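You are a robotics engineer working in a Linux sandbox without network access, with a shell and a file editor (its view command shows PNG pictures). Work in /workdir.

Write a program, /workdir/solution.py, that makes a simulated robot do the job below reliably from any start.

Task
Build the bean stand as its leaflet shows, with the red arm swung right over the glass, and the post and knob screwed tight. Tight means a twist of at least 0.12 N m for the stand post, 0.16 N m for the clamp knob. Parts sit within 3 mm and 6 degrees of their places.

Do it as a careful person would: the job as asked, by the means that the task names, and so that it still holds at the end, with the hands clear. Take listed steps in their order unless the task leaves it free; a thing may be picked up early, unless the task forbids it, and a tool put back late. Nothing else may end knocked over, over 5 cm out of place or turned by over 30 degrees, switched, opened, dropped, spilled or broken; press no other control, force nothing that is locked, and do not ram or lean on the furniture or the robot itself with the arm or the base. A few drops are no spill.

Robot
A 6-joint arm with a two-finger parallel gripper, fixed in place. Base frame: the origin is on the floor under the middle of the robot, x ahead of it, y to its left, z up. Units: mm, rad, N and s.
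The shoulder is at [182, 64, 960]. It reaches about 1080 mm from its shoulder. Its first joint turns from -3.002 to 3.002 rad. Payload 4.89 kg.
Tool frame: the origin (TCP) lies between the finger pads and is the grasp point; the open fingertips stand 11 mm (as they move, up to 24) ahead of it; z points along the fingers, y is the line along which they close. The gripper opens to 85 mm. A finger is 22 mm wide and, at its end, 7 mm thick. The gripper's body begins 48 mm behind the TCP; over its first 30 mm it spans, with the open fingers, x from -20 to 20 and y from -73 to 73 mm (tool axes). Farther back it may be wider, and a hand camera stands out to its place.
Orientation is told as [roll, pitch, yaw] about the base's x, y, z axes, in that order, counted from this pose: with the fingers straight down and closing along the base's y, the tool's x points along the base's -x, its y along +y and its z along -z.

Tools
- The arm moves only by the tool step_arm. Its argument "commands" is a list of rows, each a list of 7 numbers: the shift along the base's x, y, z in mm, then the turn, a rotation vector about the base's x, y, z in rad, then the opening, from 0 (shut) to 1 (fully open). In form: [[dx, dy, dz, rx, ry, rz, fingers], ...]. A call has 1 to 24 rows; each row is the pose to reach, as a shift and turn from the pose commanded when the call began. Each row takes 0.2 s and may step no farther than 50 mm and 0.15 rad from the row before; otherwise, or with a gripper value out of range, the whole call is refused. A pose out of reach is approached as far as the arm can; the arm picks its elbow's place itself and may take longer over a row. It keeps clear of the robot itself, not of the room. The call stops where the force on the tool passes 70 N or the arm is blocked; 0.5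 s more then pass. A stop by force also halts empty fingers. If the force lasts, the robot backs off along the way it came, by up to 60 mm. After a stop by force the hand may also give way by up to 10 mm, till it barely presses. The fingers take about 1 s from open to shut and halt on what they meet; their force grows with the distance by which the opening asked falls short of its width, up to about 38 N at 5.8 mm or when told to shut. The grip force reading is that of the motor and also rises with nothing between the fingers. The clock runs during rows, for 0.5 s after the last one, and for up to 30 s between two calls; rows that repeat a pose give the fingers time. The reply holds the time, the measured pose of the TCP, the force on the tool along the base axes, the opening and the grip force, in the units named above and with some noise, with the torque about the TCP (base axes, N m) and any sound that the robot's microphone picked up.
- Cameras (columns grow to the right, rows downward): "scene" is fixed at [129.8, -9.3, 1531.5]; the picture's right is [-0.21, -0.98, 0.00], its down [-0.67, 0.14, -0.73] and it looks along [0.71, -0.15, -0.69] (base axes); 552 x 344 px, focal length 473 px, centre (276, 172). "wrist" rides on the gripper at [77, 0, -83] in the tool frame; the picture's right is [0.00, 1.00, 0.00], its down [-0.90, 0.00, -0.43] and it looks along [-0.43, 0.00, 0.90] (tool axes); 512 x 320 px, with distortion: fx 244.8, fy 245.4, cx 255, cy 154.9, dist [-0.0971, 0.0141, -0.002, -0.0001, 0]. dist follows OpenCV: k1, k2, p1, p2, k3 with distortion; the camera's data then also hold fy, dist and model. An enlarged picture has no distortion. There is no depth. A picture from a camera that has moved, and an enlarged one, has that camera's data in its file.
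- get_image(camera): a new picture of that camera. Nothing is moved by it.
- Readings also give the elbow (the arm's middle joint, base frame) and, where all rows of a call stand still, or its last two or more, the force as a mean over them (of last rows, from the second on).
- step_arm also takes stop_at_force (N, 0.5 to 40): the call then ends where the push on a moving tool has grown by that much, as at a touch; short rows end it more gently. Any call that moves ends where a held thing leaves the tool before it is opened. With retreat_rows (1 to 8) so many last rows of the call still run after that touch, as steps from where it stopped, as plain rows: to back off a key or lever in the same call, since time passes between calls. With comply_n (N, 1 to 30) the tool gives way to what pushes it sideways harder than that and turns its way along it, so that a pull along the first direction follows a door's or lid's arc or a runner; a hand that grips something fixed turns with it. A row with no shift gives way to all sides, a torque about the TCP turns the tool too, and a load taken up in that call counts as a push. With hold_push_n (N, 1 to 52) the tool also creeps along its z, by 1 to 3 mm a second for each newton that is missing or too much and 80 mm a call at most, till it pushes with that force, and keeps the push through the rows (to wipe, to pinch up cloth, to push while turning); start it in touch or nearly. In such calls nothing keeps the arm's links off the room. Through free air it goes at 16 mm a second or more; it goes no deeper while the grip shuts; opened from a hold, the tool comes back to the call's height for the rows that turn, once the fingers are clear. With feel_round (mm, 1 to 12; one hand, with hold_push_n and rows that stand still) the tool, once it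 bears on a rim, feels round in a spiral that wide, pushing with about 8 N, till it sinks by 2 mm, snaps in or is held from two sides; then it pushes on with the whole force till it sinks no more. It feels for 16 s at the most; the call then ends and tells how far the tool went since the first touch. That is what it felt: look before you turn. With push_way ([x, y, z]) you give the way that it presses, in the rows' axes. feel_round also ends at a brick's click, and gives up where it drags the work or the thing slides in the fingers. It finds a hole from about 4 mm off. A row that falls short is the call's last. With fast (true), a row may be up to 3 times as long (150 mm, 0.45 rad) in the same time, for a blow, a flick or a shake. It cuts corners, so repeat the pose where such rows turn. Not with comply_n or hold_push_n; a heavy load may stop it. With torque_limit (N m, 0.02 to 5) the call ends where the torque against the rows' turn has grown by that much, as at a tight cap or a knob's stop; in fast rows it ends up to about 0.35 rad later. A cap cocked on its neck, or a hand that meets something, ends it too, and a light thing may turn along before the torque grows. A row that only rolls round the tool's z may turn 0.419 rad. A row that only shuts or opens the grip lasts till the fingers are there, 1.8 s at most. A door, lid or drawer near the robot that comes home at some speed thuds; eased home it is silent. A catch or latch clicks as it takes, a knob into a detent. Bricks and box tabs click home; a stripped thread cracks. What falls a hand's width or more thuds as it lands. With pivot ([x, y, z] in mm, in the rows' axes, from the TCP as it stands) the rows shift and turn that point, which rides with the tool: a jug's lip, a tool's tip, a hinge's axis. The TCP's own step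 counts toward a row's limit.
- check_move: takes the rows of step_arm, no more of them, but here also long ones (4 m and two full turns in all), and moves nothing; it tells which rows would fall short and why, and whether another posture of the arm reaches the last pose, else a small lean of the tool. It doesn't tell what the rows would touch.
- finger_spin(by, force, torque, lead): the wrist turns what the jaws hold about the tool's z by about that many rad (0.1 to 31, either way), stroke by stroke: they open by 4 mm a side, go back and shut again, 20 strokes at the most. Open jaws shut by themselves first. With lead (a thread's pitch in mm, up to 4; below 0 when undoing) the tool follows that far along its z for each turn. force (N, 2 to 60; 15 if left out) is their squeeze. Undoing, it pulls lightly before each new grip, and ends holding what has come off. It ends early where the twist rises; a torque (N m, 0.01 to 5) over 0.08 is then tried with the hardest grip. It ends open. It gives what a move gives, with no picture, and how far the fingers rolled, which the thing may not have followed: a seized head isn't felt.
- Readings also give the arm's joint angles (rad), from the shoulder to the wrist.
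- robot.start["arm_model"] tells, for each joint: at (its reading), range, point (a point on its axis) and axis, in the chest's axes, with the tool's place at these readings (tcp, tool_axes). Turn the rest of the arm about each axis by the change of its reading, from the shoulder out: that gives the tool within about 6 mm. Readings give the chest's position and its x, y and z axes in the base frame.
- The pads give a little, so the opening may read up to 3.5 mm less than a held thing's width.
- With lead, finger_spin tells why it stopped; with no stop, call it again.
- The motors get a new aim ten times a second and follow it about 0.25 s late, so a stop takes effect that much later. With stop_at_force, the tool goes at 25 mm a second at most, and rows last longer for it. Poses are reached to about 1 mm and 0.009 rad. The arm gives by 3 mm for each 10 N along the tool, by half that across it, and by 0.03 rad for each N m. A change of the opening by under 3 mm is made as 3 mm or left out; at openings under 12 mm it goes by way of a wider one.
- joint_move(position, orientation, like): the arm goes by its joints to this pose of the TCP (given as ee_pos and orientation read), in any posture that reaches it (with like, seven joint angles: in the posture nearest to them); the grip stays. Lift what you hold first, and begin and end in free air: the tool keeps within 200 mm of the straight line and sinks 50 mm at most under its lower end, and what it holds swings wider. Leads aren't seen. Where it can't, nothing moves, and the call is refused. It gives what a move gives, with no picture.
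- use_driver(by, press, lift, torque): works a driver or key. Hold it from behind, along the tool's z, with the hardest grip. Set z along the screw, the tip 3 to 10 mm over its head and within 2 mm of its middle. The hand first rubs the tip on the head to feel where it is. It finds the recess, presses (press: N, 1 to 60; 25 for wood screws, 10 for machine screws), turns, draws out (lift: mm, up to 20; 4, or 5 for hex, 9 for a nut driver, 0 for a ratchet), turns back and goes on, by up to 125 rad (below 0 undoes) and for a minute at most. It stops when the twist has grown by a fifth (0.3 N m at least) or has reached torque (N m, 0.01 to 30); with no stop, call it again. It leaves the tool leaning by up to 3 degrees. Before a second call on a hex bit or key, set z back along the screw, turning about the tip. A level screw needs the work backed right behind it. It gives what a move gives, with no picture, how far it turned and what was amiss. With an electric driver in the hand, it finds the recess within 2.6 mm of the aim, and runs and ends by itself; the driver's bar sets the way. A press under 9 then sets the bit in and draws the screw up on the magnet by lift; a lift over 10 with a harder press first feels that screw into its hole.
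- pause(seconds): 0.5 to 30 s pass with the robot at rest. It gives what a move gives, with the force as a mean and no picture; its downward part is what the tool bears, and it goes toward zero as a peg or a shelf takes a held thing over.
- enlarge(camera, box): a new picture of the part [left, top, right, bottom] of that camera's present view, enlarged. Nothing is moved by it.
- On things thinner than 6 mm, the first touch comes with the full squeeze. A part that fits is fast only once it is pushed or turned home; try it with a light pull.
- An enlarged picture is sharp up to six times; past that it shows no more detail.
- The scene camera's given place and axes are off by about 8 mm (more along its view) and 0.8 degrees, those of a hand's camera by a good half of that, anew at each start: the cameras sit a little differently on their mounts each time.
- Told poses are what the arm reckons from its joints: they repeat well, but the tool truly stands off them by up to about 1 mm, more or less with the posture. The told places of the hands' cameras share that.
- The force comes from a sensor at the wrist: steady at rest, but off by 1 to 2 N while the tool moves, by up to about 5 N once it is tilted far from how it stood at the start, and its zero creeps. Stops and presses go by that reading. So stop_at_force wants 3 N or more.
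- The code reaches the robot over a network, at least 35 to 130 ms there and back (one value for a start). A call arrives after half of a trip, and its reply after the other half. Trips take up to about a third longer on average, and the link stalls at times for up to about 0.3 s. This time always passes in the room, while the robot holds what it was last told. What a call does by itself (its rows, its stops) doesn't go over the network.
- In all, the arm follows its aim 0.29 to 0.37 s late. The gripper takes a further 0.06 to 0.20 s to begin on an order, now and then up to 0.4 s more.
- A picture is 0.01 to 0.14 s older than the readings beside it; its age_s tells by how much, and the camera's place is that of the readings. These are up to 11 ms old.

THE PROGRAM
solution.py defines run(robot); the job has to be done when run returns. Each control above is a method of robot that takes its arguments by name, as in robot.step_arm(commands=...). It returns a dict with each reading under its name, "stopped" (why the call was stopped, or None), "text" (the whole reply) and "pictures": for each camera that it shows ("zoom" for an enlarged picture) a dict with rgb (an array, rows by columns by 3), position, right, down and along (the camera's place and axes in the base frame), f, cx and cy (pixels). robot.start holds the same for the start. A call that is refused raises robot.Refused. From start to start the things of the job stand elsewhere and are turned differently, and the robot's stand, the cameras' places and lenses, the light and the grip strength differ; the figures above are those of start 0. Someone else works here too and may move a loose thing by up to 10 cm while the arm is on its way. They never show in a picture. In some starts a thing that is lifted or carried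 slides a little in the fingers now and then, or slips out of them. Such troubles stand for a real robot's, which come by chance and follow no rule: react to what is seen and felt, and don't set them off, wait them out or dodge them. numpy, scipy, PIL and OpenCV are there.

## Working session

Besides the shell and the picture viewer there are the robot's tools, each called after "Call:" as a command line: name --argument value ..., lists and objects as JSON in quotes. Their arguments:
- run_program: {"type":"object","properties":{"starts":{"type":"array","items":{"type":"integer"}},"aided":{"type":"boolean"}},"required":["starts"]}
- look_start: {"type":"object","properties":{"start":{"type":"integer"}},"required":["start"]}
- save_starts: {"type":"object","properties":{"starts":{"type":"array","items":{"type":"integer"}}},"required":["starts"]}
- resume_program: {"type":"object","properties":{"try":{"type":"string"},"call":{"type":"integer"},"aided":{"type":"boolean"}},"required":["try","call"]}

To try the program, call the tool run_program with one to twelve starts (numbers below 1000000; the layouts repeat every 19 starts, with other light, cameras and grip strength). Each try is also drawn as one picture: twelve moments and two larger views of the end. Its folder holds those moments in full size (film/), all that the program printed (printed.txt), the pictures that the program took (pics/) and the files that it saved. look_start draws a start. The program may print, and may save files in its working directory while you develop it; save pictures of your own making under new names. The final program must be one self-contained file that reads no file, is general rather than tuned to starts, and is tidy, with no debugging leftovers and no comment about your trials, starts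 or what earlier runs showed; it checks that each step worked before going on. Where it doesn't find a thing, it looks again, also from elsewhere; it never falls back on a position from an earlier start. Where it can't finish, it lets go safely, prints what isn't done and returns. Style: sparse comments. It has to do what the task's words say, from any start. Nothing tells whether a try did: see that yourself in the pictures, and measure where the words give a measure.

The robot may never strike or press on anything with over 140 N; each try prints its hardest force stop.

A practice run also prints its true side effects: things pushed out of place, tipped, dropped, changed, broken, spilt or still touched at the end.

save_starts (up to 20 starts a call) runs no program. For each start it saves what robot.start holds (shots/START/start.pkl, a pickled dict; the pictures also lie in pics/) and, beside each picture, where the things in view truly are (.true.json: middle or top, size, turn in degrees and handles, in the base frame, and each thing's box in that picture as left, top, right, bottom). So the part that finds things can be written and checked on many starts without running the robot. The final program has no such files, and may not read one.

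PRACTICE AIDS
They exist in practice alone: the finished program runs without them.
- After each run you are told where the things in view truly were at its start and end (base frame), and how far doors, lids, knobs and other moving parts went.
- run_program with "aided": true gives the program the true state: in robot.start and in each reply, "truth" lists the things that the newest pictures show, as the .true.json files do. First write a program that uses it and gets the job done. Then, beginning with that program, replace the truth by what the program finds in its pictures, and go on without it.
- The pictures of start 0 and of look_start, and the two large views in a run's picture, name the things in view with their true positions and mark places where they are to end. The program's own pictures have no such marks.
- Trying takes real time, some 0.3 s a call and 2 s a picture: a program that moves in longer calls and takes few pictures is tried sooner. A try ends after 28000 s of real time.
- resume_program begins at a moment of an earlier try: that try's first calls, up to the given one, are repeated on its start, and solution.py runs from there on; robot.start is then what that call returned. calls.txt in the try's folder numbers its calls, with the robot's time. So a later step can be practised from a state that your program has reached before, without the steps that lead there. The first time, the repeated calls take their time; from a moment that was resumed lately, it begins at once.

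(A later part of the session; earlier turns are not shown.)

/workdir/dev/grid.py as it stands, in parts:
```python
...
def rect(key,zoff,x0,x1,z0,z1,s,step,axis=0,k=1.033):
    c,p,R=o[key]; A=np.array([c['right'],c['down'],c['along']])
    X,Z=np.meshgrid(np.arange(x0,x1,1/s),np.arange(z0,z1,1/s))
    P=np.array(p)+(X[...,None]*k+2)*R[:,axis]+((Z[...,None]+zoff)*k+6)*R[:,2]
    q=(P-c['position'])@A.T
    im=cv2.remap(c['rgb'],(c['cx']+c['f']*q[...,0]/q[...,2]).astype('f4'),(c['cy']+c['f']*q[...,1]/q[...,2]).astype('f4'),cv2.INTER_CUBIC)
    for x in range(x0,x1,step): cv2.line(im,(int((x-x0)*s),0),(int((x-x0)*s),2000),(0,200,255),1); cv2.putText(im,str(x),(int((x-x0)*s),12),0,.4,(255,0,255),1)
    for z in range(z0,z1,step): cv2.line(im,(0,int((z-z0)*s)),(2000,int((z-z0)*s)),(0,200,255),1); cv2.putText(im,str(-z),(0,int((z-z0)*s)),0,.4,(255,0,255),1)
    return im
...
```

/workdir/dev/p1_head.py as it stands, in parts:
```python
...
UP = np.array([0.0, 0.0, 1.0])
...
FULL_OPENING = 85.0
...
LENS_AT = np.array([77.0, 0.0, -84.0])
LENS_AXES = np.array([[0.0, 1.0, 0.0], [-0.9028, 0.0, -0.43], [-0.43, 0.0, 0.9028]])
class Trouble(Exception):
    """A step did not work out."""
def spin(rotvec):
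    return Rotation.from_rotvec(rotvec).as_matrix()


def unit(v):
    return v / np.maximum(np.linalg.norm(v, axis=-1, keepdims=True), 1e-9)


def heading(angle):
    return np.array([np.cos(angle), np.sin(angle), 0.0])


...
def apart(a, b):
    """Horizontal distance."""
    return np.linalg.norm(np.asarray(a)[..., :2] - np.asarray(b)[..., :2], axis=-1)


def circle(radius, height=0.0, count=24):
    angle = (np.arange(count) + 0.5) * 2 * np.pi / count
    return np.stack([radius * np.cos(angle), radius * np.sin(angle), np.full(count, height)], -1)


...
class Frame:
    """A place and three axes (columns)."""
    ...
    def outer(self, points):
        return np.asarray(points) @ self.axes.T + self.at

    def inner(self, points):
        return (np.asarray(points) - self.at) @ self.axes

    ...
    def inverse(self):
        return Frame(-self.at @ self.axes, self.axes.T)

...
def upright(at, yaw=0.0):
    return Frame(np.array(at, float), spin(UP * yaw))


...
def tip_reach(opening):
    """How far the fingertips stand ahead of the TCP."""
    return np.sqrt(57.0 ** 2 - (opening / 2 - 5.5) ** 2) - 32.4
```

```bash
cd /workdir; cat > dev/p2_shapes.py <<'E'

# ---------------------------------------------------------------- shapes of the parts

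class Turned:
    """A round body: its (radius, height) section, and the corners of it that show as circles."""

    GRAIN = 4.0

    def __init__(self, section, circles, x=0.0, skip=None):
        self.section, self.circles, self.skip = np.array(section, float), circles, skip
        self.centre = np.array([x, 0.0, 0.0])
        self.radius, self.height = self.section.max(0)
        size = np.ceil(self.section.max(0) * self.GRAIN).astype(int) + 4
        solid = np.zeros(size[::-1], np.uint8)
        cv2.fillPoly(solid, [np.round(self.section * self.GRAIN).astype(np.int32)], 1)
        self.solid = cv2.erode(solid, np.ones((3, 3), np.uint8)).astype(bool)

    def holds(self, points):
        row = np.round(points[..., 2] * self.GRAIN).astype(int)
        col = np.round(apart(points, self.centre) * self.GRAIN).astype(int)
        rows, cols = self.solid.shape
        return self.solid[np.clip(row, 0, rows - 1), np.minimum(col, cols - 1)] & (row > 0)

    def edges(self, eye):
        """Points and tangents of the circles and of the outline seen from the eye."""
        points, tangents = [], []
        for radius, height in self.circles:
            ring = circle(radius, height, int(24 + 2.4 * radius))
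            if self.skip:
                ring = ring[~self.skip(ring)]
            points.append(ring + self.centre)
            tangents.append(unit(np.cross(UP, ring)))
        view = eye - self.centre
        for (r0, h0), (r1, h1) in zip(self.section[:-1], self.section[1:]):
            if h1 - h0 < 5 or r0 == 0:
                continue
            cosine = (r0 + (r1 - r0) / (h1 - h0) * (view[2] - h0)) / max(np.hypot(*view[:2]), 1e-6)
            if abs(cosine) > 0.8:
                continue
            for side in (-1, 1):
                out = heading(np.arctan2(view[1], view[0]) + side * np.arccos(cosine))
                foot, top = out * r0 + UP * h0, out * r1 + UP * h1
                line = np.linspace(foot, top, int((h1 - h0) / 2.5) + 3)[1:-1]
                points.append(line + self.centre)
                tangents.append(np.tile(unit(top - foot), (len(line), 1)))
        return np.vstack(points), np.vstack(tangents)


class Slab:
    """A box that lies on z = 0, with the edges of its top that are of use."""

    def __init__(self, x0, x1, half_width, height, ends):
        self.low, self.high = np.array([x0, -half_width, 0.0]), np.array([x1, half_width, height])
        self.height = height
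        corners = np.array([[x0, -half_width, height], [x1, -half_width, height],
                            [x1, half_width, height], [x0, half_width, height]], float)
        sides = [(corners[i], corners[(i + 1) % 4]) for i in range(0, 4, 1 if ends else 2)]
        lines = [np.linspace(a, b, 20)[2:-2] for a, b in sides]
        self.points = np.vstack(lines)
        self.tangents = np.vstack([np.tile(unit(line[-1] - line[0]), (len(line), 1)) for line in lines])

    def holds(self, points):
        return np.all((points > self.low + 0.3) & (points < self.high - 0.3), axis=-1)

    def edges(self, eye):
        return self.points, self.tangents


class Shape:
    def __init__(self, *bodies, clear=False):
        self.bodies, self.clear = bodies, clear
        self.height = max(body.height for body in bodies)

    def hides(self, points, eye):
        steps = np.concatenate([np.arange(0.7, 8, 0.7), np.arange(8, 110, 2.0)])
        rays = points[:, None] + unit(eye - points)[:, None] * steps[:, None]
        return np.any([body.holds(rays).any(1) for body in self.bodies], axis=0)

    def edges(self, eye):
        points, tangents = (np.vstack(x) for x in zip(*(body.edges(eye) for body in self.bodies)))
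        seen = np.ones(len(points), bool) if self.clear else ~self.hides(points, eye)
        return points[seen], tangents[seen]


SPAN = 100.0  # from the post's axis to the glass's
PLATE_TOP = 14.0
SHAPES = {
    "base": Shape(Turned([(30, 0), (33, 0), (33, 18), (30, 18)], [(33, 18), (30, 18)], x=SPAN),
                  Turned([(0, 13), (4, 13), (4, 22), (3, 23), (0, 23)], [(3, 23), (4, 22)]),
                  Slab(-50, 140, 50, PLATE_TOP, ends=True)),
    "cradle": Shape(Turned([(0, 0), (29, 0), (29, 24), (26, 24), (26, 3), (0, 3)],
                           [(29, 24), (26, 24), (29, 0)])),
    "glass": Shape(Turned([(0, 0), (24, 0), (28, 65), (29, 66), (27, 66), (0, 66)],
                          [(29, 65), (27, 65)]), clear=True),
    "post": Shape(Turned([(0, 0), (10, 0), (10, 72), (6, 72), (6, 122), (4, 122), (4, 131), (3, 132), (0, 132)],
                         [(10, 72), (6, 122), (3, 132)])),
    "sleeve": Shape(Turned([(6.5, 0), (10.5, 0), (10.5, 30), (7.5, 30), (6.5, 29)],
                           [(10.5, 30), (6.5, 29), (10.5, 0)])),
    "arm": Shape(Turned([(6.5, 0), (13, 0), (13, 22), (6.5, 22)], [(13, 22), (6.5, 22)]),
                 Turned([(13, 0), (19, 0), (19, 14), (13, 14)], [(19, 14), (13, 14)], x=SPAN,
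                        skip=lambda p: (p[:, 0] < -15) & (np.abs(p[:, 1]) < 8)),
                 Slab(11, 82, 7, 14, ends=False)),
    "knob": Shape(Turned([(0, 0), (8, 0), (8, 4), (17.7, 4), (17.7, 19.5), (16.2, 21), (0, 21)],
                         [(16.2, 21), (17.7, 19.5), (17.7, 4)])),
    "hopper": Shape(Turned([(8, 0), (12.5, 0), (12.5, 30), (17, 30), (17, 34), (28, 51), (28, 85), (25, 85),
                            (24.5, 51), (13, 34), (8, 34)], [(28, 85), (25, 85), (28, 51)])),
    "rod": Shape(Turned([(0, 0), (7.7, 0), (7.7, 11), (11.5, 11), (11.5, 16), (6, 16), (6, 103.5), (4.5, 105),
                         (0, 105)], [(11.5, 16), (11.5, 11), (6, 103.5)])),
    "cover": Shape(Turned([(6.7, 0), (23.5, 0), (23.5, 6), (28.5, 6), (28.5, 10), (12, 10), (12, 24), (6.7, 24)],
                          [(28.5, 10), (28.5, 6), (12, 24), (6.7, 24)])),
}

E
cat > dev/p3_vision.py <<'E'

# ---------------------------------------------------------------- pictures

class Mount:
    """Where the wrist camera truly sits, against its told place: a shift and a turn in its own axes."""

    def __init__(self):
        self.error = np.zeros(6)

    def true(self, told):
        return told @ Frame(self.error[:3], spin(self.error[3:]))


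class Picture:
    def __init__(self, data, mount, opening=FULL_OPENING):
        self.mount, self.opening = mount, opening
        self.rgb = np.asarray(data["rgb"], np.float32)
        self.size = np.array(self.rgb.shape[1::-1])
        self.focal = np.array([data["f"], data.get("fy", data["f"])], float)
        self.centre = np.array([data["cx"], data["cy"]], float)
        self.dist = data.get("dist")
        axes = np.array([data["right"], data["down"], data["along"]], float).T
        self.told = Frame(np.array(data["position"], float), Rotation.from_matrix(axes).as_matrix())
        self.tool = self.told @ Frame(LENS_AT, Rotation.from_matrix(LENS_AXES.T).as_matrix()).inverse()
        self.smooth = cv2.GaussianBlur(self.rgb, (0, 0), 0.6 if self.dist is not None else 1.0)

    @property
    def lens(self):
        return self.mount.true(self.told)

    def pixels(self, points, lens=None):
        q = (lens or self.lens).inner(points)
        xy = np.clip(q[..., :2] / np.maximum(q[..., 2:], 1.0), -1.7, 1.7)
        if self.dist is not None:
            k1, k2, p1, p2, k3 = self.dist
            x, y = xy[..., 0], xy[..., 1]
            r2 = x * x + y * y
            radial = 1 + r2 * (k1 + r2 * (k2 + r2 * k3))
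            xy = np.stack([x * radial + 2 * p1 * x * y + p2 * (r2 + 2 * x * x),
                           y * radial + p1 * (r2 + 2 * y * y) + 2 * p2 * x * y], -1)
        return xy * self.focal + self.centre

    def scale(self, point):
        """Pixels to a millimetre at that point."""
        return self.focal[0] / max(self.lens.inner(point)[2], 1.0)

    def shows(self, points, margin=3):
        """Which points lie in the picture and are not hidden by the fingers."""
        uv = self.pixels(points)
        inside = np.all((uv > margin) & (uv < self.size - 1 - margin), axis=-1)
        eye = self.tool.inner(self.lens.at)
        ray = self.tool.inner(points) - eye
        inside &= self.lens.inner(points)[..., 2] > 20
        for low, high in hand_blocks(self.opening):
            with np.errstate(divide="ignore", invalid="ignore"):
                a, b = (low - eye) / ray, (high - eye) / ray
            inside &= np.minimum(a, b).max(-1) > np.minimum(np.maximum(a, b).min(-1), 1.0)
        return inside

    def colours(self, uv, image=None):
        flat = uv.reshape(-1, uv.shape[-2], 2).astype(np.float32)
        image = self.smooth if image is None else image
        found = cv2.remap(image, flat, None, cv2.INTER_LINEAR, borderMode=cv2.BORDER_REPLICATE)
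        return found.reshape(uv.shape[:-1] + image.shape[2:])


def hand_blocks(opening):
    """Boxes in tool axes that enclose the fingers, their links and the palm."""
    half, tip = opening / 2, tip_reach(opening)
    blocks = [([-21, -45, -110], [21, 45, -46])]
    for x, y0, y1, z0, z1 in [(12, half - 0.5, half + 16, tip - 40, tip + 1.5),
                              (21, half / 2 - 3, half + 34, -100, tip - 45),
                              (17, half - 6, half + 30, tip - 50, tip - 33)]:
        blocks += [([-x, y0, z0], [x, y1, z1]), ([-x, -y1, z0], [x, -y0, z1])]
    return [(np.array(low, float), np.array(high, float)) for low, high in blocks]


@dataclass
class Match:
    """Points of a part's edges, and where a picture shows them."""
    picture: Picture
    points: np.ndarray
    found: np.ndarray
    normals: np.ndarray
    weights: np.ndarray

    def misses(self, frame, lens=None):
        """How far, in mm, the edges of a part at that frame lie from those seen."""
        off = self.picture.pixels(frame.outer(self.points), lens) - self.found
        return (off * self.normals).sum(1) / self.picture.scale(frame.at)


def outline(picture, shape, frame, others=()):
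    """The edges of a part that the picture can show: points in the part, pixels and their normals."""
    eye = picture.lens.at
    points, tangents = shape.edges(frame.inner(eye))
    world = frame.outer(points)
    keep = picture.shows(world)
    for other, where in others:
        keep &= ~other.hides(where.inner(world), where.inner(eye))
    points, tangents = points[keep], tangents[keep]
    uv = picture.pixels(frame.outer(points))
    along = unit(picture.pixels(frame.outer(points + 0.2 * tangents)) - uv)
    return points, uv, along[:, ::-1] * [1, -1]


def edge_profiles(picture, uv, normals, reach):
    """The contrast across each edge point, at half-pixel steps to either side."""
    steps = np.arange(-np.ceil(reach) - 0.5, np.ceil(reach) + 0.6, 0.5)
    across = uv[:, None] + normals[:, None] * steps[:, None]
    side = normals[:, None, ::-1] * [1, -1]
    values = sum(picture.colours(across + side * k) for k in (-1.5, 0.0, 1.5)) / 3
    slope = np.linalg.norm(values[:, 2:] - values[:, :-2], axis=-1)
    return steps[1:-1], slope / (values.mean((1, 2))[:, None] + 60)


def match_edges(picture, shape, frame, reach_mm, others=()):
    points, uv, normals = outline(picture, shape, frame, others)
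    if len(points) < 12:
        raise Trouble("the part is out of view")
    reach = max(reach_mm * picture.scale(frame.at), 1.5)
    steps, contrast = edge_profiles(picture, uv, normals, reach)
    before, here, after = contrast[:, :-2], contrast[:, 1:-1], contrast[:, 2:]
    merit = np.where((here >= before) & (here > after), np.minimum(here, 0.15), 0)
    merit = merit * np.exp(-1.5 * (steps[1:-1] / reach) ** 2)
    best = (np.arange(len(points)), merit.argmax(1))
    bend = np.minimum(before[best] - 2 * here[best] + after[best], -1e-9)
    offset = steps[1:-1][best[1]] + np.clip(0.25 * (before[best] - after[best]) / bend, -0.5, 0.5)
    weights = np.clip((here[best] - 0.012) / 0.035, 0, 1) * (merit[best] > 0)
    return Match(picture, points, uv + normals * offset[:, None], normals, weights)

E
cat > dev/lib.py <<'E'
import glob,pickle,sys,time
import numpy as np
np.set_printoptions(precision=2,suppress=True,linewidth=200)
for _f in sorted(glob.glob('/workdir/dev/p[0-9]_*.py')): exec(compile(open(_f).read(),_f,'exec'))
NAMES={'stand base':'base','glass cradle':'cradle','measuring glass':'glass','spacer sleeve':'sleeve','swing arm':'arm','bean hopper':'hopper','stopper rod':'rod','hopper cover':'cover','stand post':'post','clamp knob':'knob'}
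def true_frames(T):
    out={}
    for n,k in NAMES.items():
        if n not in T: continue
        t=T[n]; yaw=np.radians(t['yaw']); p=np.array([*t['centre'][:2],t['foot_top_z'][0]])
        if k=='base': p=p-45*heading(yaw)
        if k=='arm': p=p-53*heading(yaw)
        out[k]=upright(p,yaw)
    return out
def draw(pic,shape,frame,s=2,col=(0,255,0),im=None,others=()):
    if im is None: im=cv2.resize((255*(pic.rgb/255)**0.8).astype('u1'),None,fx=s,fy=s,interpolation=cv2.INTER_CUBIC)
    p,uv,n=outline(pic,shape,frame,others)
    for u in uv: cv2.circle(im,tuple(np.round(((u+.5)*s-.5)*16).astype(int)),16,col,-1,cv2.LINE_AA,4)
    return im
def grid(ims,n,fn,size=None):
    size=size or ims[0].shape[1::-1]
    ims=[cv2.resize(x,size,interpolation=cv2.INTER_AREA) for x in ims]
    while len(ims)%n: ims.append(ims[0]*0)
    cv2.imwrite(fn,np.vstack([np.hstack(ims[j:j+n]) for j in range(0,len(ims),n)])[...,::-1])
E
cat > dev/t1.py <<'E'
exec(open('/workdir/dev/lib.py').read())
d=pickle.load(open('runs/007_start5/data.pkl','rb')); F=true_frames(d['T2']); m=Mount()
ims=[]
for v in d['cal'][:4]:
    p=Picture(v['wide'],m); im=None
    for k in F:
        try: im=draw(p,SHAPES[k],F[k],1.6,im=im)
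        except Exception as e: print(k,e)
    ims.append(im); print([k for k in v])
grid(ims,2,'v/a.png')
E
python3 dev/t1.py
```

```text
['wide', 'hopper cover', 'clamp knob', 'swing arm', 'spacer sleeve', 'bean hopper', 'stand post', 'stopper rod', 'stand base']
['wide', 'hopper cover', 'glass cradle', 'swing arm', 'spacer sleeve', 'stand base']
['wide', 'hopper cover', 'glass cradle', 'clamp knob', 'swing arm', 'spacer sleeve', 'measuring glass', 'stand base']
['wide', 'hopper cover', 'glass cradle', 'clamp knob', 'swing arm', 'spacer sleeve', 'stand post', 'stopper rod', 'stand base']
```

View /workdir/v/a.png

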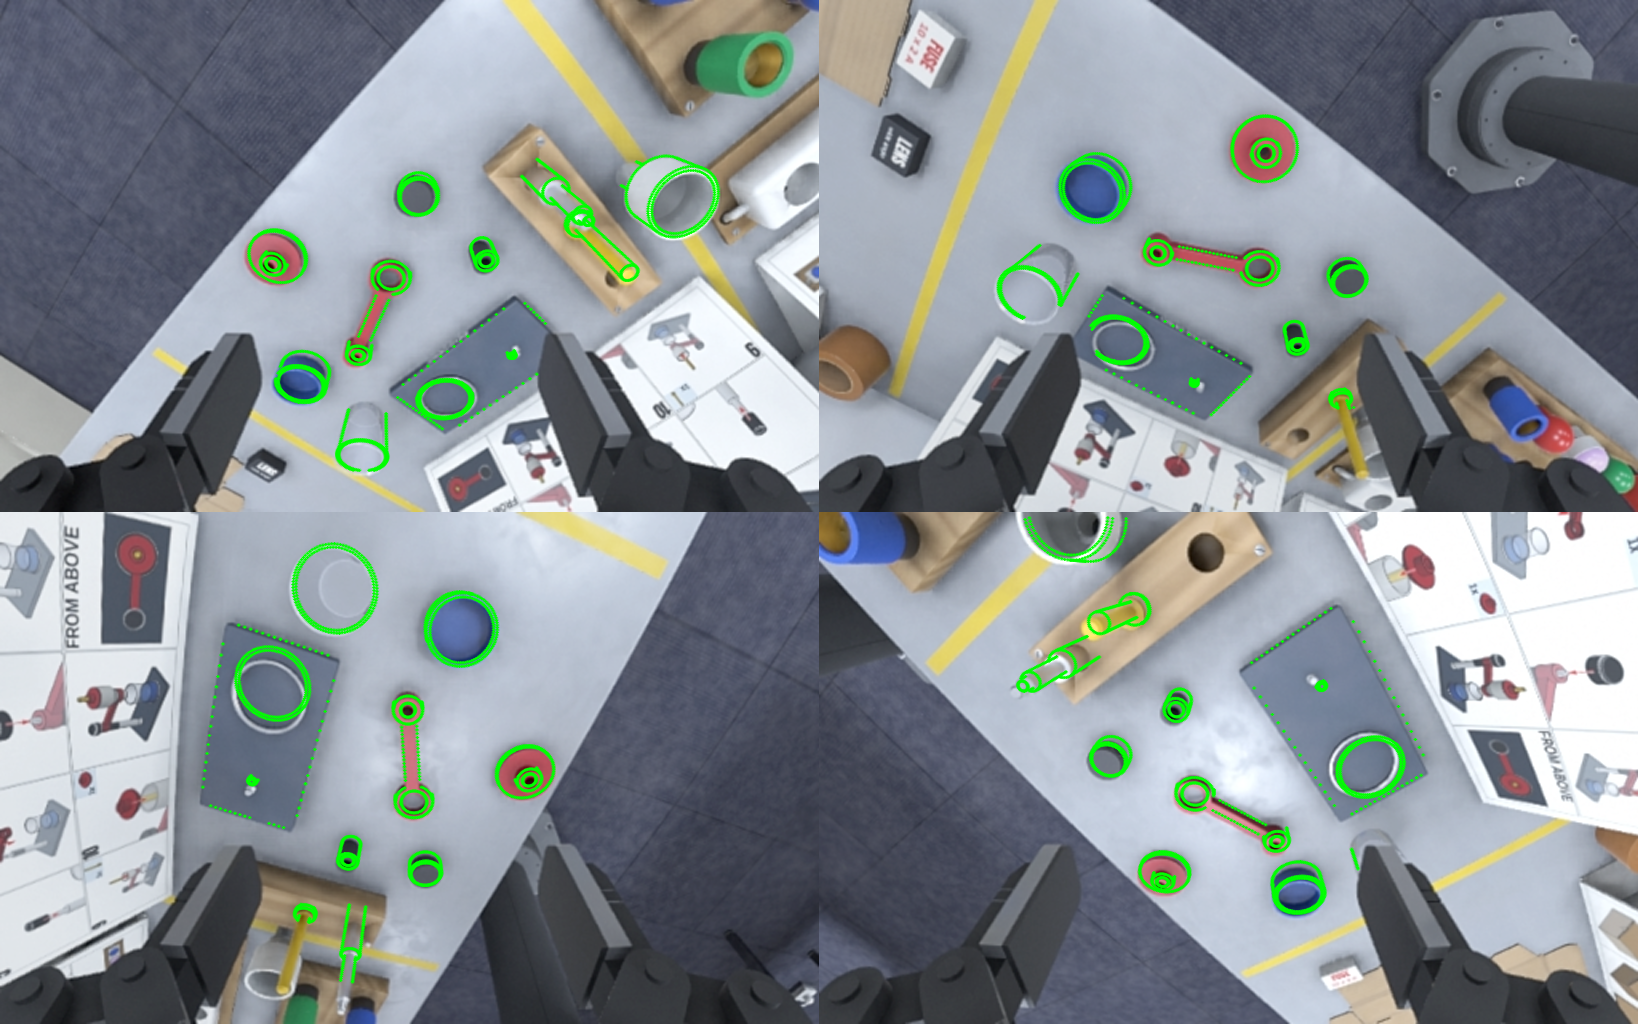

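```bash
cd /workdir; sed -i 's/Slab(-50, 140, 50/Slab(-45, 145, 50/' dev/p2_shapes.py; sed -i 's/p=p-45\*heading/p=p-50*heading/' dev/lib.py
cat >> dev/p3_vision.py <<'E'

def moved(frame, change, axes=np.eye(3)):
    """The frame shifted and turned about its own origin, both given in those axes."""
    return Frame(frame.at + axes @ change[:3], spin(axes @ change[3:]) @ frame.axes)


def slide_onto(picture, shape, frame, reach_mm, others=()):
    """The level shift, within reach, that lays the part's edges best on those of the picture."""
    points, uv, normals = outline(picture, shape, frame, others)
    if len(points) < 12:
        raise Trouble("the part is out of view")
    middle = frame.outer(points.mean(0))
    per_mm = np.array([picture.pixels(middle + d) - picture.pixels(middle) for d in np.eye(3)[:2]])
    grid = np.arange(-reach_mm, reach_mm + 0.01, 0.4)
    shifts = np.stack(np.meshgrid(grid, grid), -1).reshape(-1, 2)
    across = shifts @ per_mm @ normals.T
    steps, contrast = edge_profiles(picture, uv, normals, np.abs(across).max() + 1)
    contrast = np.minimum(contrast, 0.12)
    contrast = ndimage.gaussian_filter1d(contrast, max(0.5 * picture.scale(middle), 0.5), axis=1)
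    index = np.round((across - steps[0]) * 2).astype(int)
    best = shifts[contrast[np.arange(len(uv)), index].sum(1).argmax()]
    return Frame(frame.at + [*best, 0.0], frame.axes)


def fit_part(pictures, shape, frame, doubt, reaches=(1.5, 0.8, 0.5), axes=np.eye(3), others=()):
    """Fits a part's frame to pictures. doubt: how far it may be off in each of its six ways.

    Returns the frame, the share of its edges that the pictures bear out, and the matches.
    """
    doubt = np.array(doubt, float)
    free = np.flatnonzero(doubt)

    def at(x):
        change = np.zeros(6)
        change[free] = x * doubt[free]
        return moved(frame, change, axes)

    x = np.zeros(len(free))
    for reach in reaches:
        matches = [match_edges(p, shape, at(x), reach, others) for p in pictures]
        weights = np.concatenate([m.weights for m in matches])
        for _ in range(3):
            miss = np.concatenate([m.misses(at(x)) for m in matches])
            slopes = np.array([np.concatenate([m.misses(at(x + d)) for m in matches]) - miss
                               for d in 0.01 * np.eye(len(x))]).T / 0.01
            w = weights / (1 + (miss / (0.35 * reach)) ** 2) ** 2 / 0.5 ** 2
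            x = x - np.linalg.solve(slopes.T @ (slopes * w[:, None]) + np.eye(len(x)), slopes.T @ (w * miss) + x)
    close = [np.abs(m.misses(at(x))) < max(0.3, 0.7 / m.picture.scale(frame.at)) for m in matches]
    return at(x), float(np.mean(weights * np.concatenate(close))), matches


def calibrate(mount, sightings, bench):
    """Finds the camera's mounting error and the bench's height from round parts seen from many poses.

    sightings: for each part, its name, rough frame and pictures. Returns the height and the scatter.
    """
    places = [frame.at[:2].copy() for _, frame, _ in sightings]
    for slide, reaches in ((9.0, (1.5, 0.8)), (2.0, (0.8, 0.5))):
        found = []
        for index, (name, _, pictures) in enumerate(sightings):
            for picture in pictures:
                try:
                    frame = slide_onto(picture, SHAPES[name], upright([*places[index], bench]), slide)
                    _, share, (match,) = fit_part([picture], SHAPES[name], frame, [2, 2, slide, 0, 0, 0], reaches)
                except Trouble:
                    continue
                if share > 0.45:
                    found.append((index, match))
        if len(found) < 6:
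            raise Trouble("too few sightings to calibrate the camera")

        def misses(x):
            mount.error = x[:6]
            frames = [upright([*xy, x[6]]) for xy in x[7:].reshape(-1, 2)]
            seen = [m.misses(frames[i]) * m.weights for i, m in found]
            return np.concatenate(seen + [x[:3] * 0.05, x[3:6] * 20])

        x = np.concatenate([mount.error, [bench], *places])
        scale = np.where(np.isin(np.arange(len(x)), (3, 4, 5)), 0.004, 1.0)
        x = least_squares(misses, x, loss="soft_l1", f_scale=0.2, x_scale=scale, max_nfev=30).x
        scatter = float(np.median(np.abs(misses(x))))
        bench, places = x[6], list(x[7:].reshape(-1, 2))
    return bench, scatter

E
cat > dev/t2.py <<'E'
exec(open('/workdir/dev/lib.py').read())
import copy
def load(s,verbose=True):
    d=pickle.load(open(f'runs/007_start{s}/data.pkl','rb')); F=true_frames(d['T2']); m=Mount()
    P={k:[Picture(v[n],m) for v in d['cal'] if v.get(n) is not None] for n,k in NAMES.items()}
    t=time.time()
    b,sc=calibrate(m,[(k,F[k],P[k]) for k in ('cover','cradle','sleeve','knob')],730.)
    if verbose: print(s,'cal',m.error[:3],np.degrees(m.error[3:]),b,sc,time.time()-t)
    return d,F,m,P,b
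if __name__=='__main__':
  ims=[]
  for s in (4,5,8):
    d,F,m,P,b=load(s)
    for k in F:
        out=[]
        for p in P[k]:
            f0=Frame(F[k].at+[0,0,b-730],F[k].axes)
            try:
                f=slide_onto(p,SHAPES[k],f0,3)
                f,sh,_=fit_part([p],SHAPES[k],f,[2,2,0,0,0,0.02*(k in('arm','base'))])
            except Trouble: continue
            out.append('%5.2f %5.2f (%.2f)'%(*(f.at-F[k].at)[:2],sh))
            if s==5 and len(out)==1: ims.append(draw(p,SHAPES[k],f,2))
        print('%-7s'%k,' | '.join(out))
  grid(ims,3,'v/a.png',(600,375))
E
python3 dev/t2.py
```

```text
4 cal [ 3.1  -1.17 -6.39] [-0.77 -0.39  0.24] 730.9045782981169 0.16244610370573692 1.2133355140686035
base    -3.72  3.63 (0.64) | -3.62  3.65 (0.57) | -2.77  3.53 (0.27) | -2.96  2.98 (0.30) | -3.40  3.08 (0.56)
cradle   0.61  0.58 (0.60) |  0.38  0.42 (0.61)
glass    0.52  0.51 (0.45)
sleeve   0.37  1.07 (0.46) |  0.44  1.08 (0.48) |  0.45  0.81 (0.64) |  0.35  1.37 (0.58) | -0.08  0.74 (0.58) |  0.73  1.08 (0.58)
arm     -0.28  0.99 (0.76) | -0.52  1.19 (0.51) | -0.14  1.40 (0.81) | -0.13  0.67 (0.87) | -0.83  1.56 (0.72)
hopper  -0.05  1.32 (0.60) | -0.75  1.17 (0.68)
rod      0.22  0.73 (0.53) | -0.14  0.68 (0.42)
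cover    0.16  0.31 (0.83) | -0.08  0.55 (0.86) | -0.30  0.54 (0.83) | -0.12  0.48 (0.84) | -0.73  0.93 (0.77)
post     1.08  1.77 (0.54) | -0.15  0.97 (0.60)
knob    -0.32  0.47 (0.55) | -0.17  0.42 (0.57) | -0.22  0.85 (0.48) | -0.69  0.41 (0.47)
5 cal [ 2.51 -3.01  1.12] [ 0.06 -0.17  0.05] 730.8133187448302 0.14352156542590094 1.2426941394805908
base    -3.22  1.87 (0.24) | -3.68  2.22 (0.32) | -3.22  1.89 (0.51) | -2.87  1.52 (0.26) | -3.10  1.68 (0.29) | -2.97  2.28 (0.43)
cradle   0.33 -2.30 (0.64) |  0.53 -2.46 (0.71) |  0.44 -2.38 (0.61)
glass    0.45 -0.74 (0.44) |  0.94 -1.31 (0.42)
sleeve  -0.35 -0.56 (0.35) | -0.48 -0.33 (0.54) | -0.01 -0.67 (0.44) | -0.63 -0.74 (0.52) | -0.63 -0.95 (0.51) |  0.23 -0.50 (0.46)
arm     -0.50 -2.07 (0.74) | -0.26 -2.08 (0.83) |  0.10 -1.90 (0.86) | -0.18 -1.98 (0.61) | -0.38 -2.12 (0.78) | -0.36 -2.04 (0.71)
hopper  -0.59  0.03 (0.56) | -1.02  0.16 (0.44) | -0.24  0.42 (0.47)
rod     -0.28 -0.82 (0.71) | -1.01 -0.88 (0.65) | -0.35 -0.64 (0.78)
cover   -0.14 -2.13 (0.86) | -0.46 -2.06 (0.79) | -0.16 -2.12 (0.89) | -0.44 -2.24 (0.88) | -0.21 -2.31 (0.79)
post    -1.02 -1.50 (0.62) | -0.92 -0.77 (0.57) | -0.37 -1.17 (0.61) | -1.46 -1.43 (0.74)
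knob    -1.55 -1.71 (0.60) | -0.72 -2.06 (0.48) | -1.36 -1.60 (0.51) | -0.82 -1.72 (0.62) | -1.18 -1.92 (0.59)
8 cal [-5.13  1.33  7.51] [ 0.19  0.13 -0.31] 731.1325249270333 0.1547667895904406 0.8970491886138916
base    -2.92  3.18 (0.55) | -2.59  3.15 (0.35)
cradle   4.56  0.23 (0.46)
glass    2.07 -0.68 (0.45) |  1.46  0.20 (0.50) |  1.67 -1.41 (0.46) |  2.59  0.07 (0.46)
sleeve  -0.39 -1.04 (0.46) |  0.11 -0.82 (0.64) | -0.22 -0.56 (0.57) | -0.25 -0.98 (0.59) | -0.41 -0.71 (0.44)
arm      0.42 -1.37 (0.79) |  0.26 -1.81 (0.63) |  0.77 -1.33 (0.73) | -0.12 -1.06 (0.74) |  0.07 -1.33 (0.76) |  0.56 -0.83 (0.78)
hopper  
rod     -0.54 -0.17 (0.59)
cover    0.62 -1.56 (0.84) |  0.35 -1.56 (0.83) |  0.31 -1.72 (0.88) |  0.36 -1.51 (0.77)
post    
knob     0.02 -1.32 (0.63) | -0.40 -1.10 (0.52) |  0.56 -1.00 (0.54) |  0.69 -0.83 (0.60) |  0.45 -1.16 (0.53)
```

```bash
cd /workdir; sed -i 's/Slab(-45, 145, 50/Slab(-40, 150, 50/' dev/p2_shapes.py; sed -i 's/p=p-50\*heading/p=p-55*heading/' dev/lib.py
cat > dev/t3.py <<'E'
exec(open('/workdir/dev/t2.py').read().split("if __name__")[0])
# per-circle radial residuals and close-up overlays
ims=[]
for s in (5,):
    d,F,m,P,b=load(s)
    for k in F:
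        best=sorted(P[k],key=lambda p:-abs(unit(p.lens.at-F[k].at)[2]))
        for p in (best[0],best[-1]):
            f0=Frame(F[k].at+[0,0,b-730],F[k].axes)
            f=slide_onto(p,SHAPES[k],f0,4)
            f,sh,_=fit_part([p],SHAPES[k],f,[2,2,0,0,0,0.02*(k in('arm','base'))])
            c=p.pixels(f.outer([100 if k=='base' else 0,0,SHAPES[k].height*0.8]))
            s_=3; im=cv2.resize((255*(p.rgb/255)**0.8).astype('u1'),None,fx=s_,fy=s_,interpolation=cv2.INTER_CUBIC)
            pts,uv,n=outline(p,SHAPES[k],f)
            for u in uv[::2]: cv2.circle(im,tuple(np.round(((u+.5)*s_-.5)*16).astype(int)),20,(0,255,0),-1,cv2.LINE_AA,4)
            h=int(min(480,max(150,p.scale(f.at+[0,0,SHAPES[k].height])*s_*{'sleeve':22,'knob':24,'post':22,'rod':30,'arm':24}.get(k,37))))
            ims.append(cv2.getRectSubPix(im,(2*h,2*h),tuple(map(float,(c+.5)*s_))))
grid(ims,5,'v/a.png',(390,390))
E
python3 dev/t3.py
```

```text
5 cal [ 2.51 -3.01  1.12] [ 0.06 -0.17  0.05] 730.8133187448302 0.14352156542590094 1.1448090076446533
```

View /workdir/v/a.png

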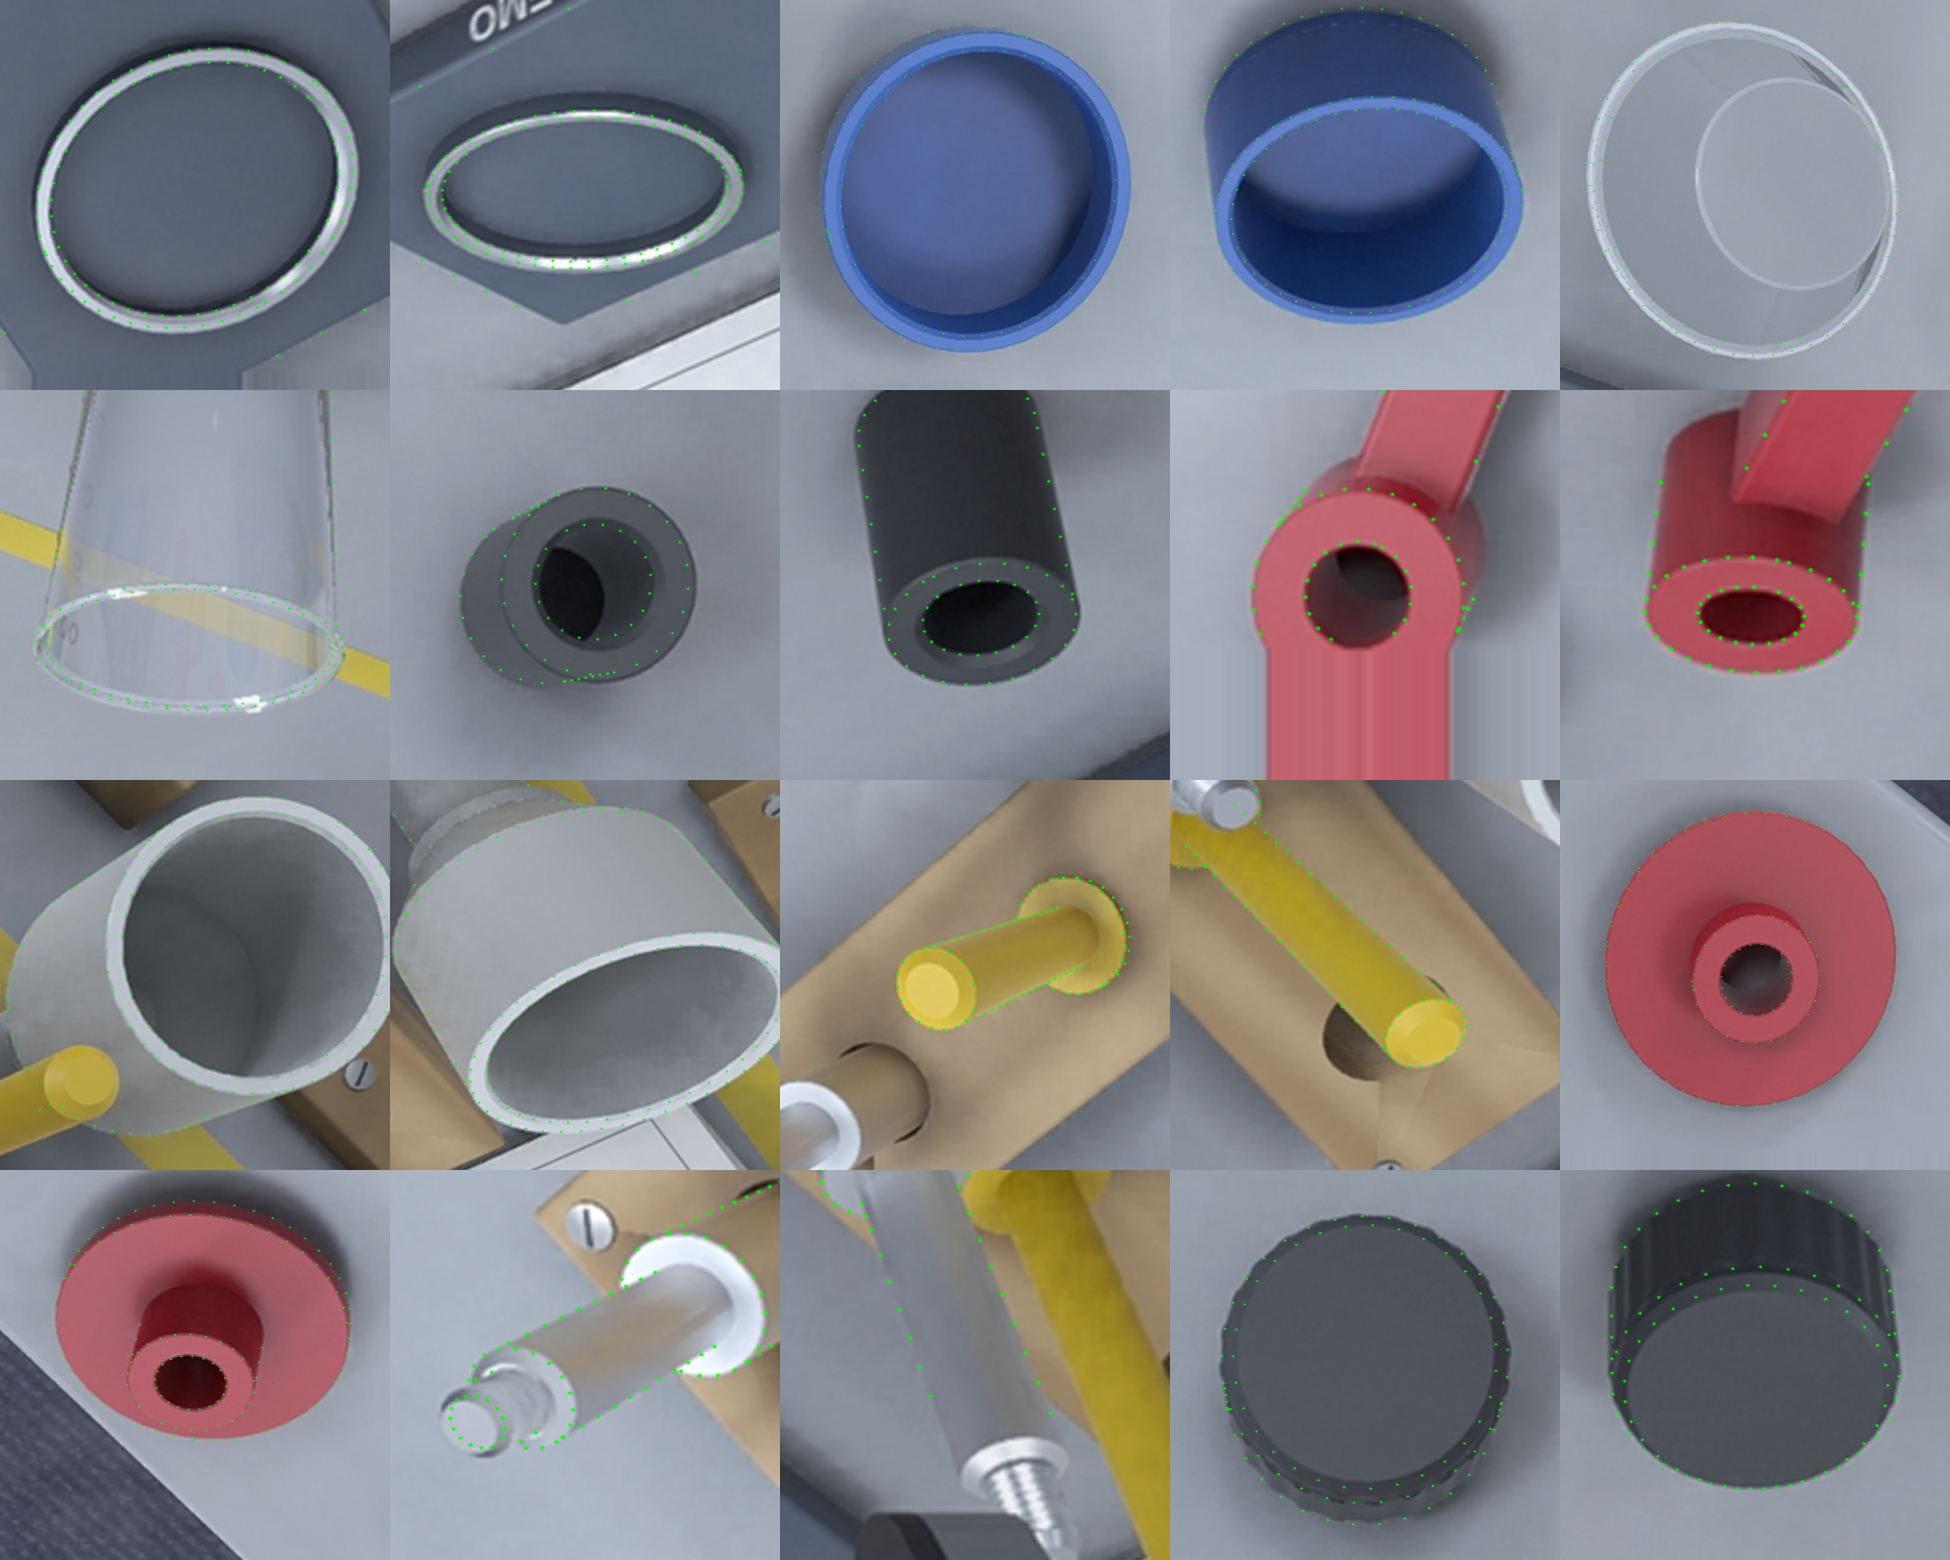

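```bash
cd /workdir; cat > dev/t4.py <<'E'
exec(open('/workdir/dev/t2.py').read().split("if __name__")[0])
from scipy.sparse import lil_matrix
S=(4,5,8); D={s:load(s,False) for s in S}
obs=[]; circ={}
for s in S:
    d,F,m,P,b=D[s]
    for k in F:
        for p in P[k]:
            f0=Frame(F[k].at+[0,0,b-730],F[k].axes)
            try:
                f=slide_onto(p,SHAPES[k],f0,5)
                f,sh,(mt,)=fit_part([p],SHAPES[k],f,[2,2,1,0,0,0.02*(k in('arm','base'))],(1.5,0.9))
            except Trouble: continue
            if sh<0.4: continue
            ids=np.full(len(mt.points),-1); rad=np.zeros_like(mt.points)
            for bi,body in enumerate(SHAPES[k].bodies):
                if not hasattr(body,'circles'): continue
                for (r,h) in body.circles:
                    q=mt.points-body.centre; sel=(abs(np.hypot(q[:,0],q[:,1])-r)<1e-6)&(abs(q[:,2]-h)<1e-6)
                    ids[sel]=circ.setdefault((k,bi,r,h),len(circ)); rad[sel]=unit(q[sel]*[1,1,0])
            obs.append((s,k,mt,ids,rad))
keys=sorted({(s,k) for s,k,*_ in obs}); nc=len(circ)
x0=np.concatenate([np.r_[D[s][2].error,D[s][4],0,0,0] for s in S]+[np.r_[D[s][1][k].at[:2],0] for s,k in keys]+[np.zeros(2*nc)])
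o1=10*len(S); o2=o1+3*len(keys)
FS=float(sys.argv[1]) if len(sys.argv)>1 else 1
def one(x,o):
    s,k,mt,ids,rad=o; c=x[10*S.index(s):][:10]; D[s][2].error=c[:6]; j=o1+3*keys.index((s,k)); F=D[s][1][k]
    f=upright([x[j],x[j+1],c[6]+F.at[2]-730],F.yaw+x[j+2]); dd=np.r_[x[o2:],0,0].reshape(-1,2)[ids]
    pts=mt.points+rad*dd[:,:1]+UP*dd[:,1:]; p=mt.picture
    uv=(p.pixels(f.outer(pts))-p.centre)*(1+c[7]*FS)+p.centre
    return ((uv-mt.found)*mt.normals).sum(1)/p.scale(f.at)*mt.weights*np.where(ids>=0,1,0.3 if k in('arm','base') else 0.0)
tops=[i for (k,bi,r,h),i in circ.items() if h==SHAPES[k].height]
def res(x):
    dd=x[o2:].reshape(-1,2)
    return np.concatenate([one(x,o) for o in obs]+[x[o2:]*0.3,dd[tops,1]*5,x[o1+2:o2:3]*10,x[7:o1:10]*1])
r=least_squares(res,x0,loss='soft_l1',f_scale=0.15,x_scale='jac',max_nfev=15); x=r.x
print('med',np.median(abs(r.fun[r.fun!=0])))
for i,s in enumerate(S):
    c=x[10*i:][:10]; print(s,c[:3],np.degrees(c[3:6]),c[6],'f%%',c[7]*100)
    print('   ',' '.join('%s %.1f %.1f'%(k,*(x[o1+3*j:][:2]-D[s][1][k].at[:2])) for j,(s2,k) in enumerate(keys) if s2==s))
for (k,bi,r_,h),i in circ.items(): print(k,bi,(r_,h),'->',np.array([r_,h])+x[o2+2*i:][:2])
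E
time python3 dev/t4.py
```

```text
med 0.23600322140746646
4 [ 3.05 -1.14 -6.35] [-0.77 -0.4   0.22] 730.8841749718428 f%% 0.0020431618504035626
    arm -0.1 0.8 base -0.1 0.2 cover -0.0 0.4 cradle 0.2 0.2 hopper -0.3 0.9 knob -0.1 0.3 post -0.1 0.6 rod -0.0 0.5 sleeve 0.2 0.7
5 [ 2.57 -2.94  1.18] [ 0.06 -0.16  0.04] 730.8010326388443 f%% 0.013653229161372986
    arm -0.0 -1.1 base -0.1 -0.9 cover -0.1 -2.3 cradle 0.2 -2.4 glass 0.2 -0.6 hopper -0.4 0.1 knob -0.7 -1.3 post -0.3 -0.6 rod -0.2 -0.5 sleeve -0.2 -0.3
8 [-4.99  1.33  7.59] [ 0.19  0.15 -0.24] 731.1564226630263 f%% 0.009171316311560186
    arm 0.3 -0.9 base 0.0 -0.1 cover 0.2 -1.2 cradle 0.6 0.4 glass 1.1 -0.3 knob 0.1 -0.6 rod -0.1 0.1 sleeve -0.1 -0.4
base 0 (33, 18) -> [33.14 18.01]
base 0 (30, 18) -> [30.01 17.82]
base 1 (3, 23) -> [ 2.98 23.06]
base 1 (4, 22) -> [ 3.89 22.  ]
cradle 0 (29, 24) -> [29.   24.12]
cradle 0 (26, 24) -> [25.91 23.99]
cradle 0 (29, 0) -> [28.82  0.63]
sleeve 0 (10.5, 30) -> [10.71 30.  ]
sleeve 0 (6.5, 29) -> [ 6.49 29.  ]
sleeve 0 (10.5, 0) -> [10.7  -0.19]
arm 0 (13, 22) -> [12.98 22.01]
arm 0 (6.5, 22) -> [ 6.44 22.02]
arm 1 (19, 14) -> [18.99 14.07]
arm 1 (13, 14) -> [13.05 13.42]
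hopper 0 (28, 85) -> [28.07 85.04]
hopper 0 (25, 85) -> [24.88 84.99]
hopper 0 (28, 51) -> [28.19 50.41]
rod 0 (11.5, 16) -> [11.5  15.98]
rod 0 (11.5, 11) -> [11.29 11.36]
rod 0 (6, 103.5) -> [  6.02 103.52]
cover 0 (28.5, 10) -> [28.49  9.99]
cover 0 (28.5, 6) -> [28.39  6.13]
cover 0 (12, 24) -> [11.89 23.94]
cover 0 (6.7, 24) -> [ 6.79 24.  ]
post 0 (10, 72) -> [10.01 71.13]
post 0 (6, 122) -> [  5.99 121.79]
post 0 (3, 132) -> [  3. 132.]
knob 0 (16.2, 21) -> [16.02 21.1 ]
knob 0 (17.7, 19.5) -> [17.63 19.43]
knob 0 (17.7, 4) -> [17.72  3.87]
glass 0 (29, 65) -> [28.93 65.37]
glass 0 (27, 65) -> [26.89 65.39]
real	0m33.345s
user	0m38.351s
sys	0m1.275s
```

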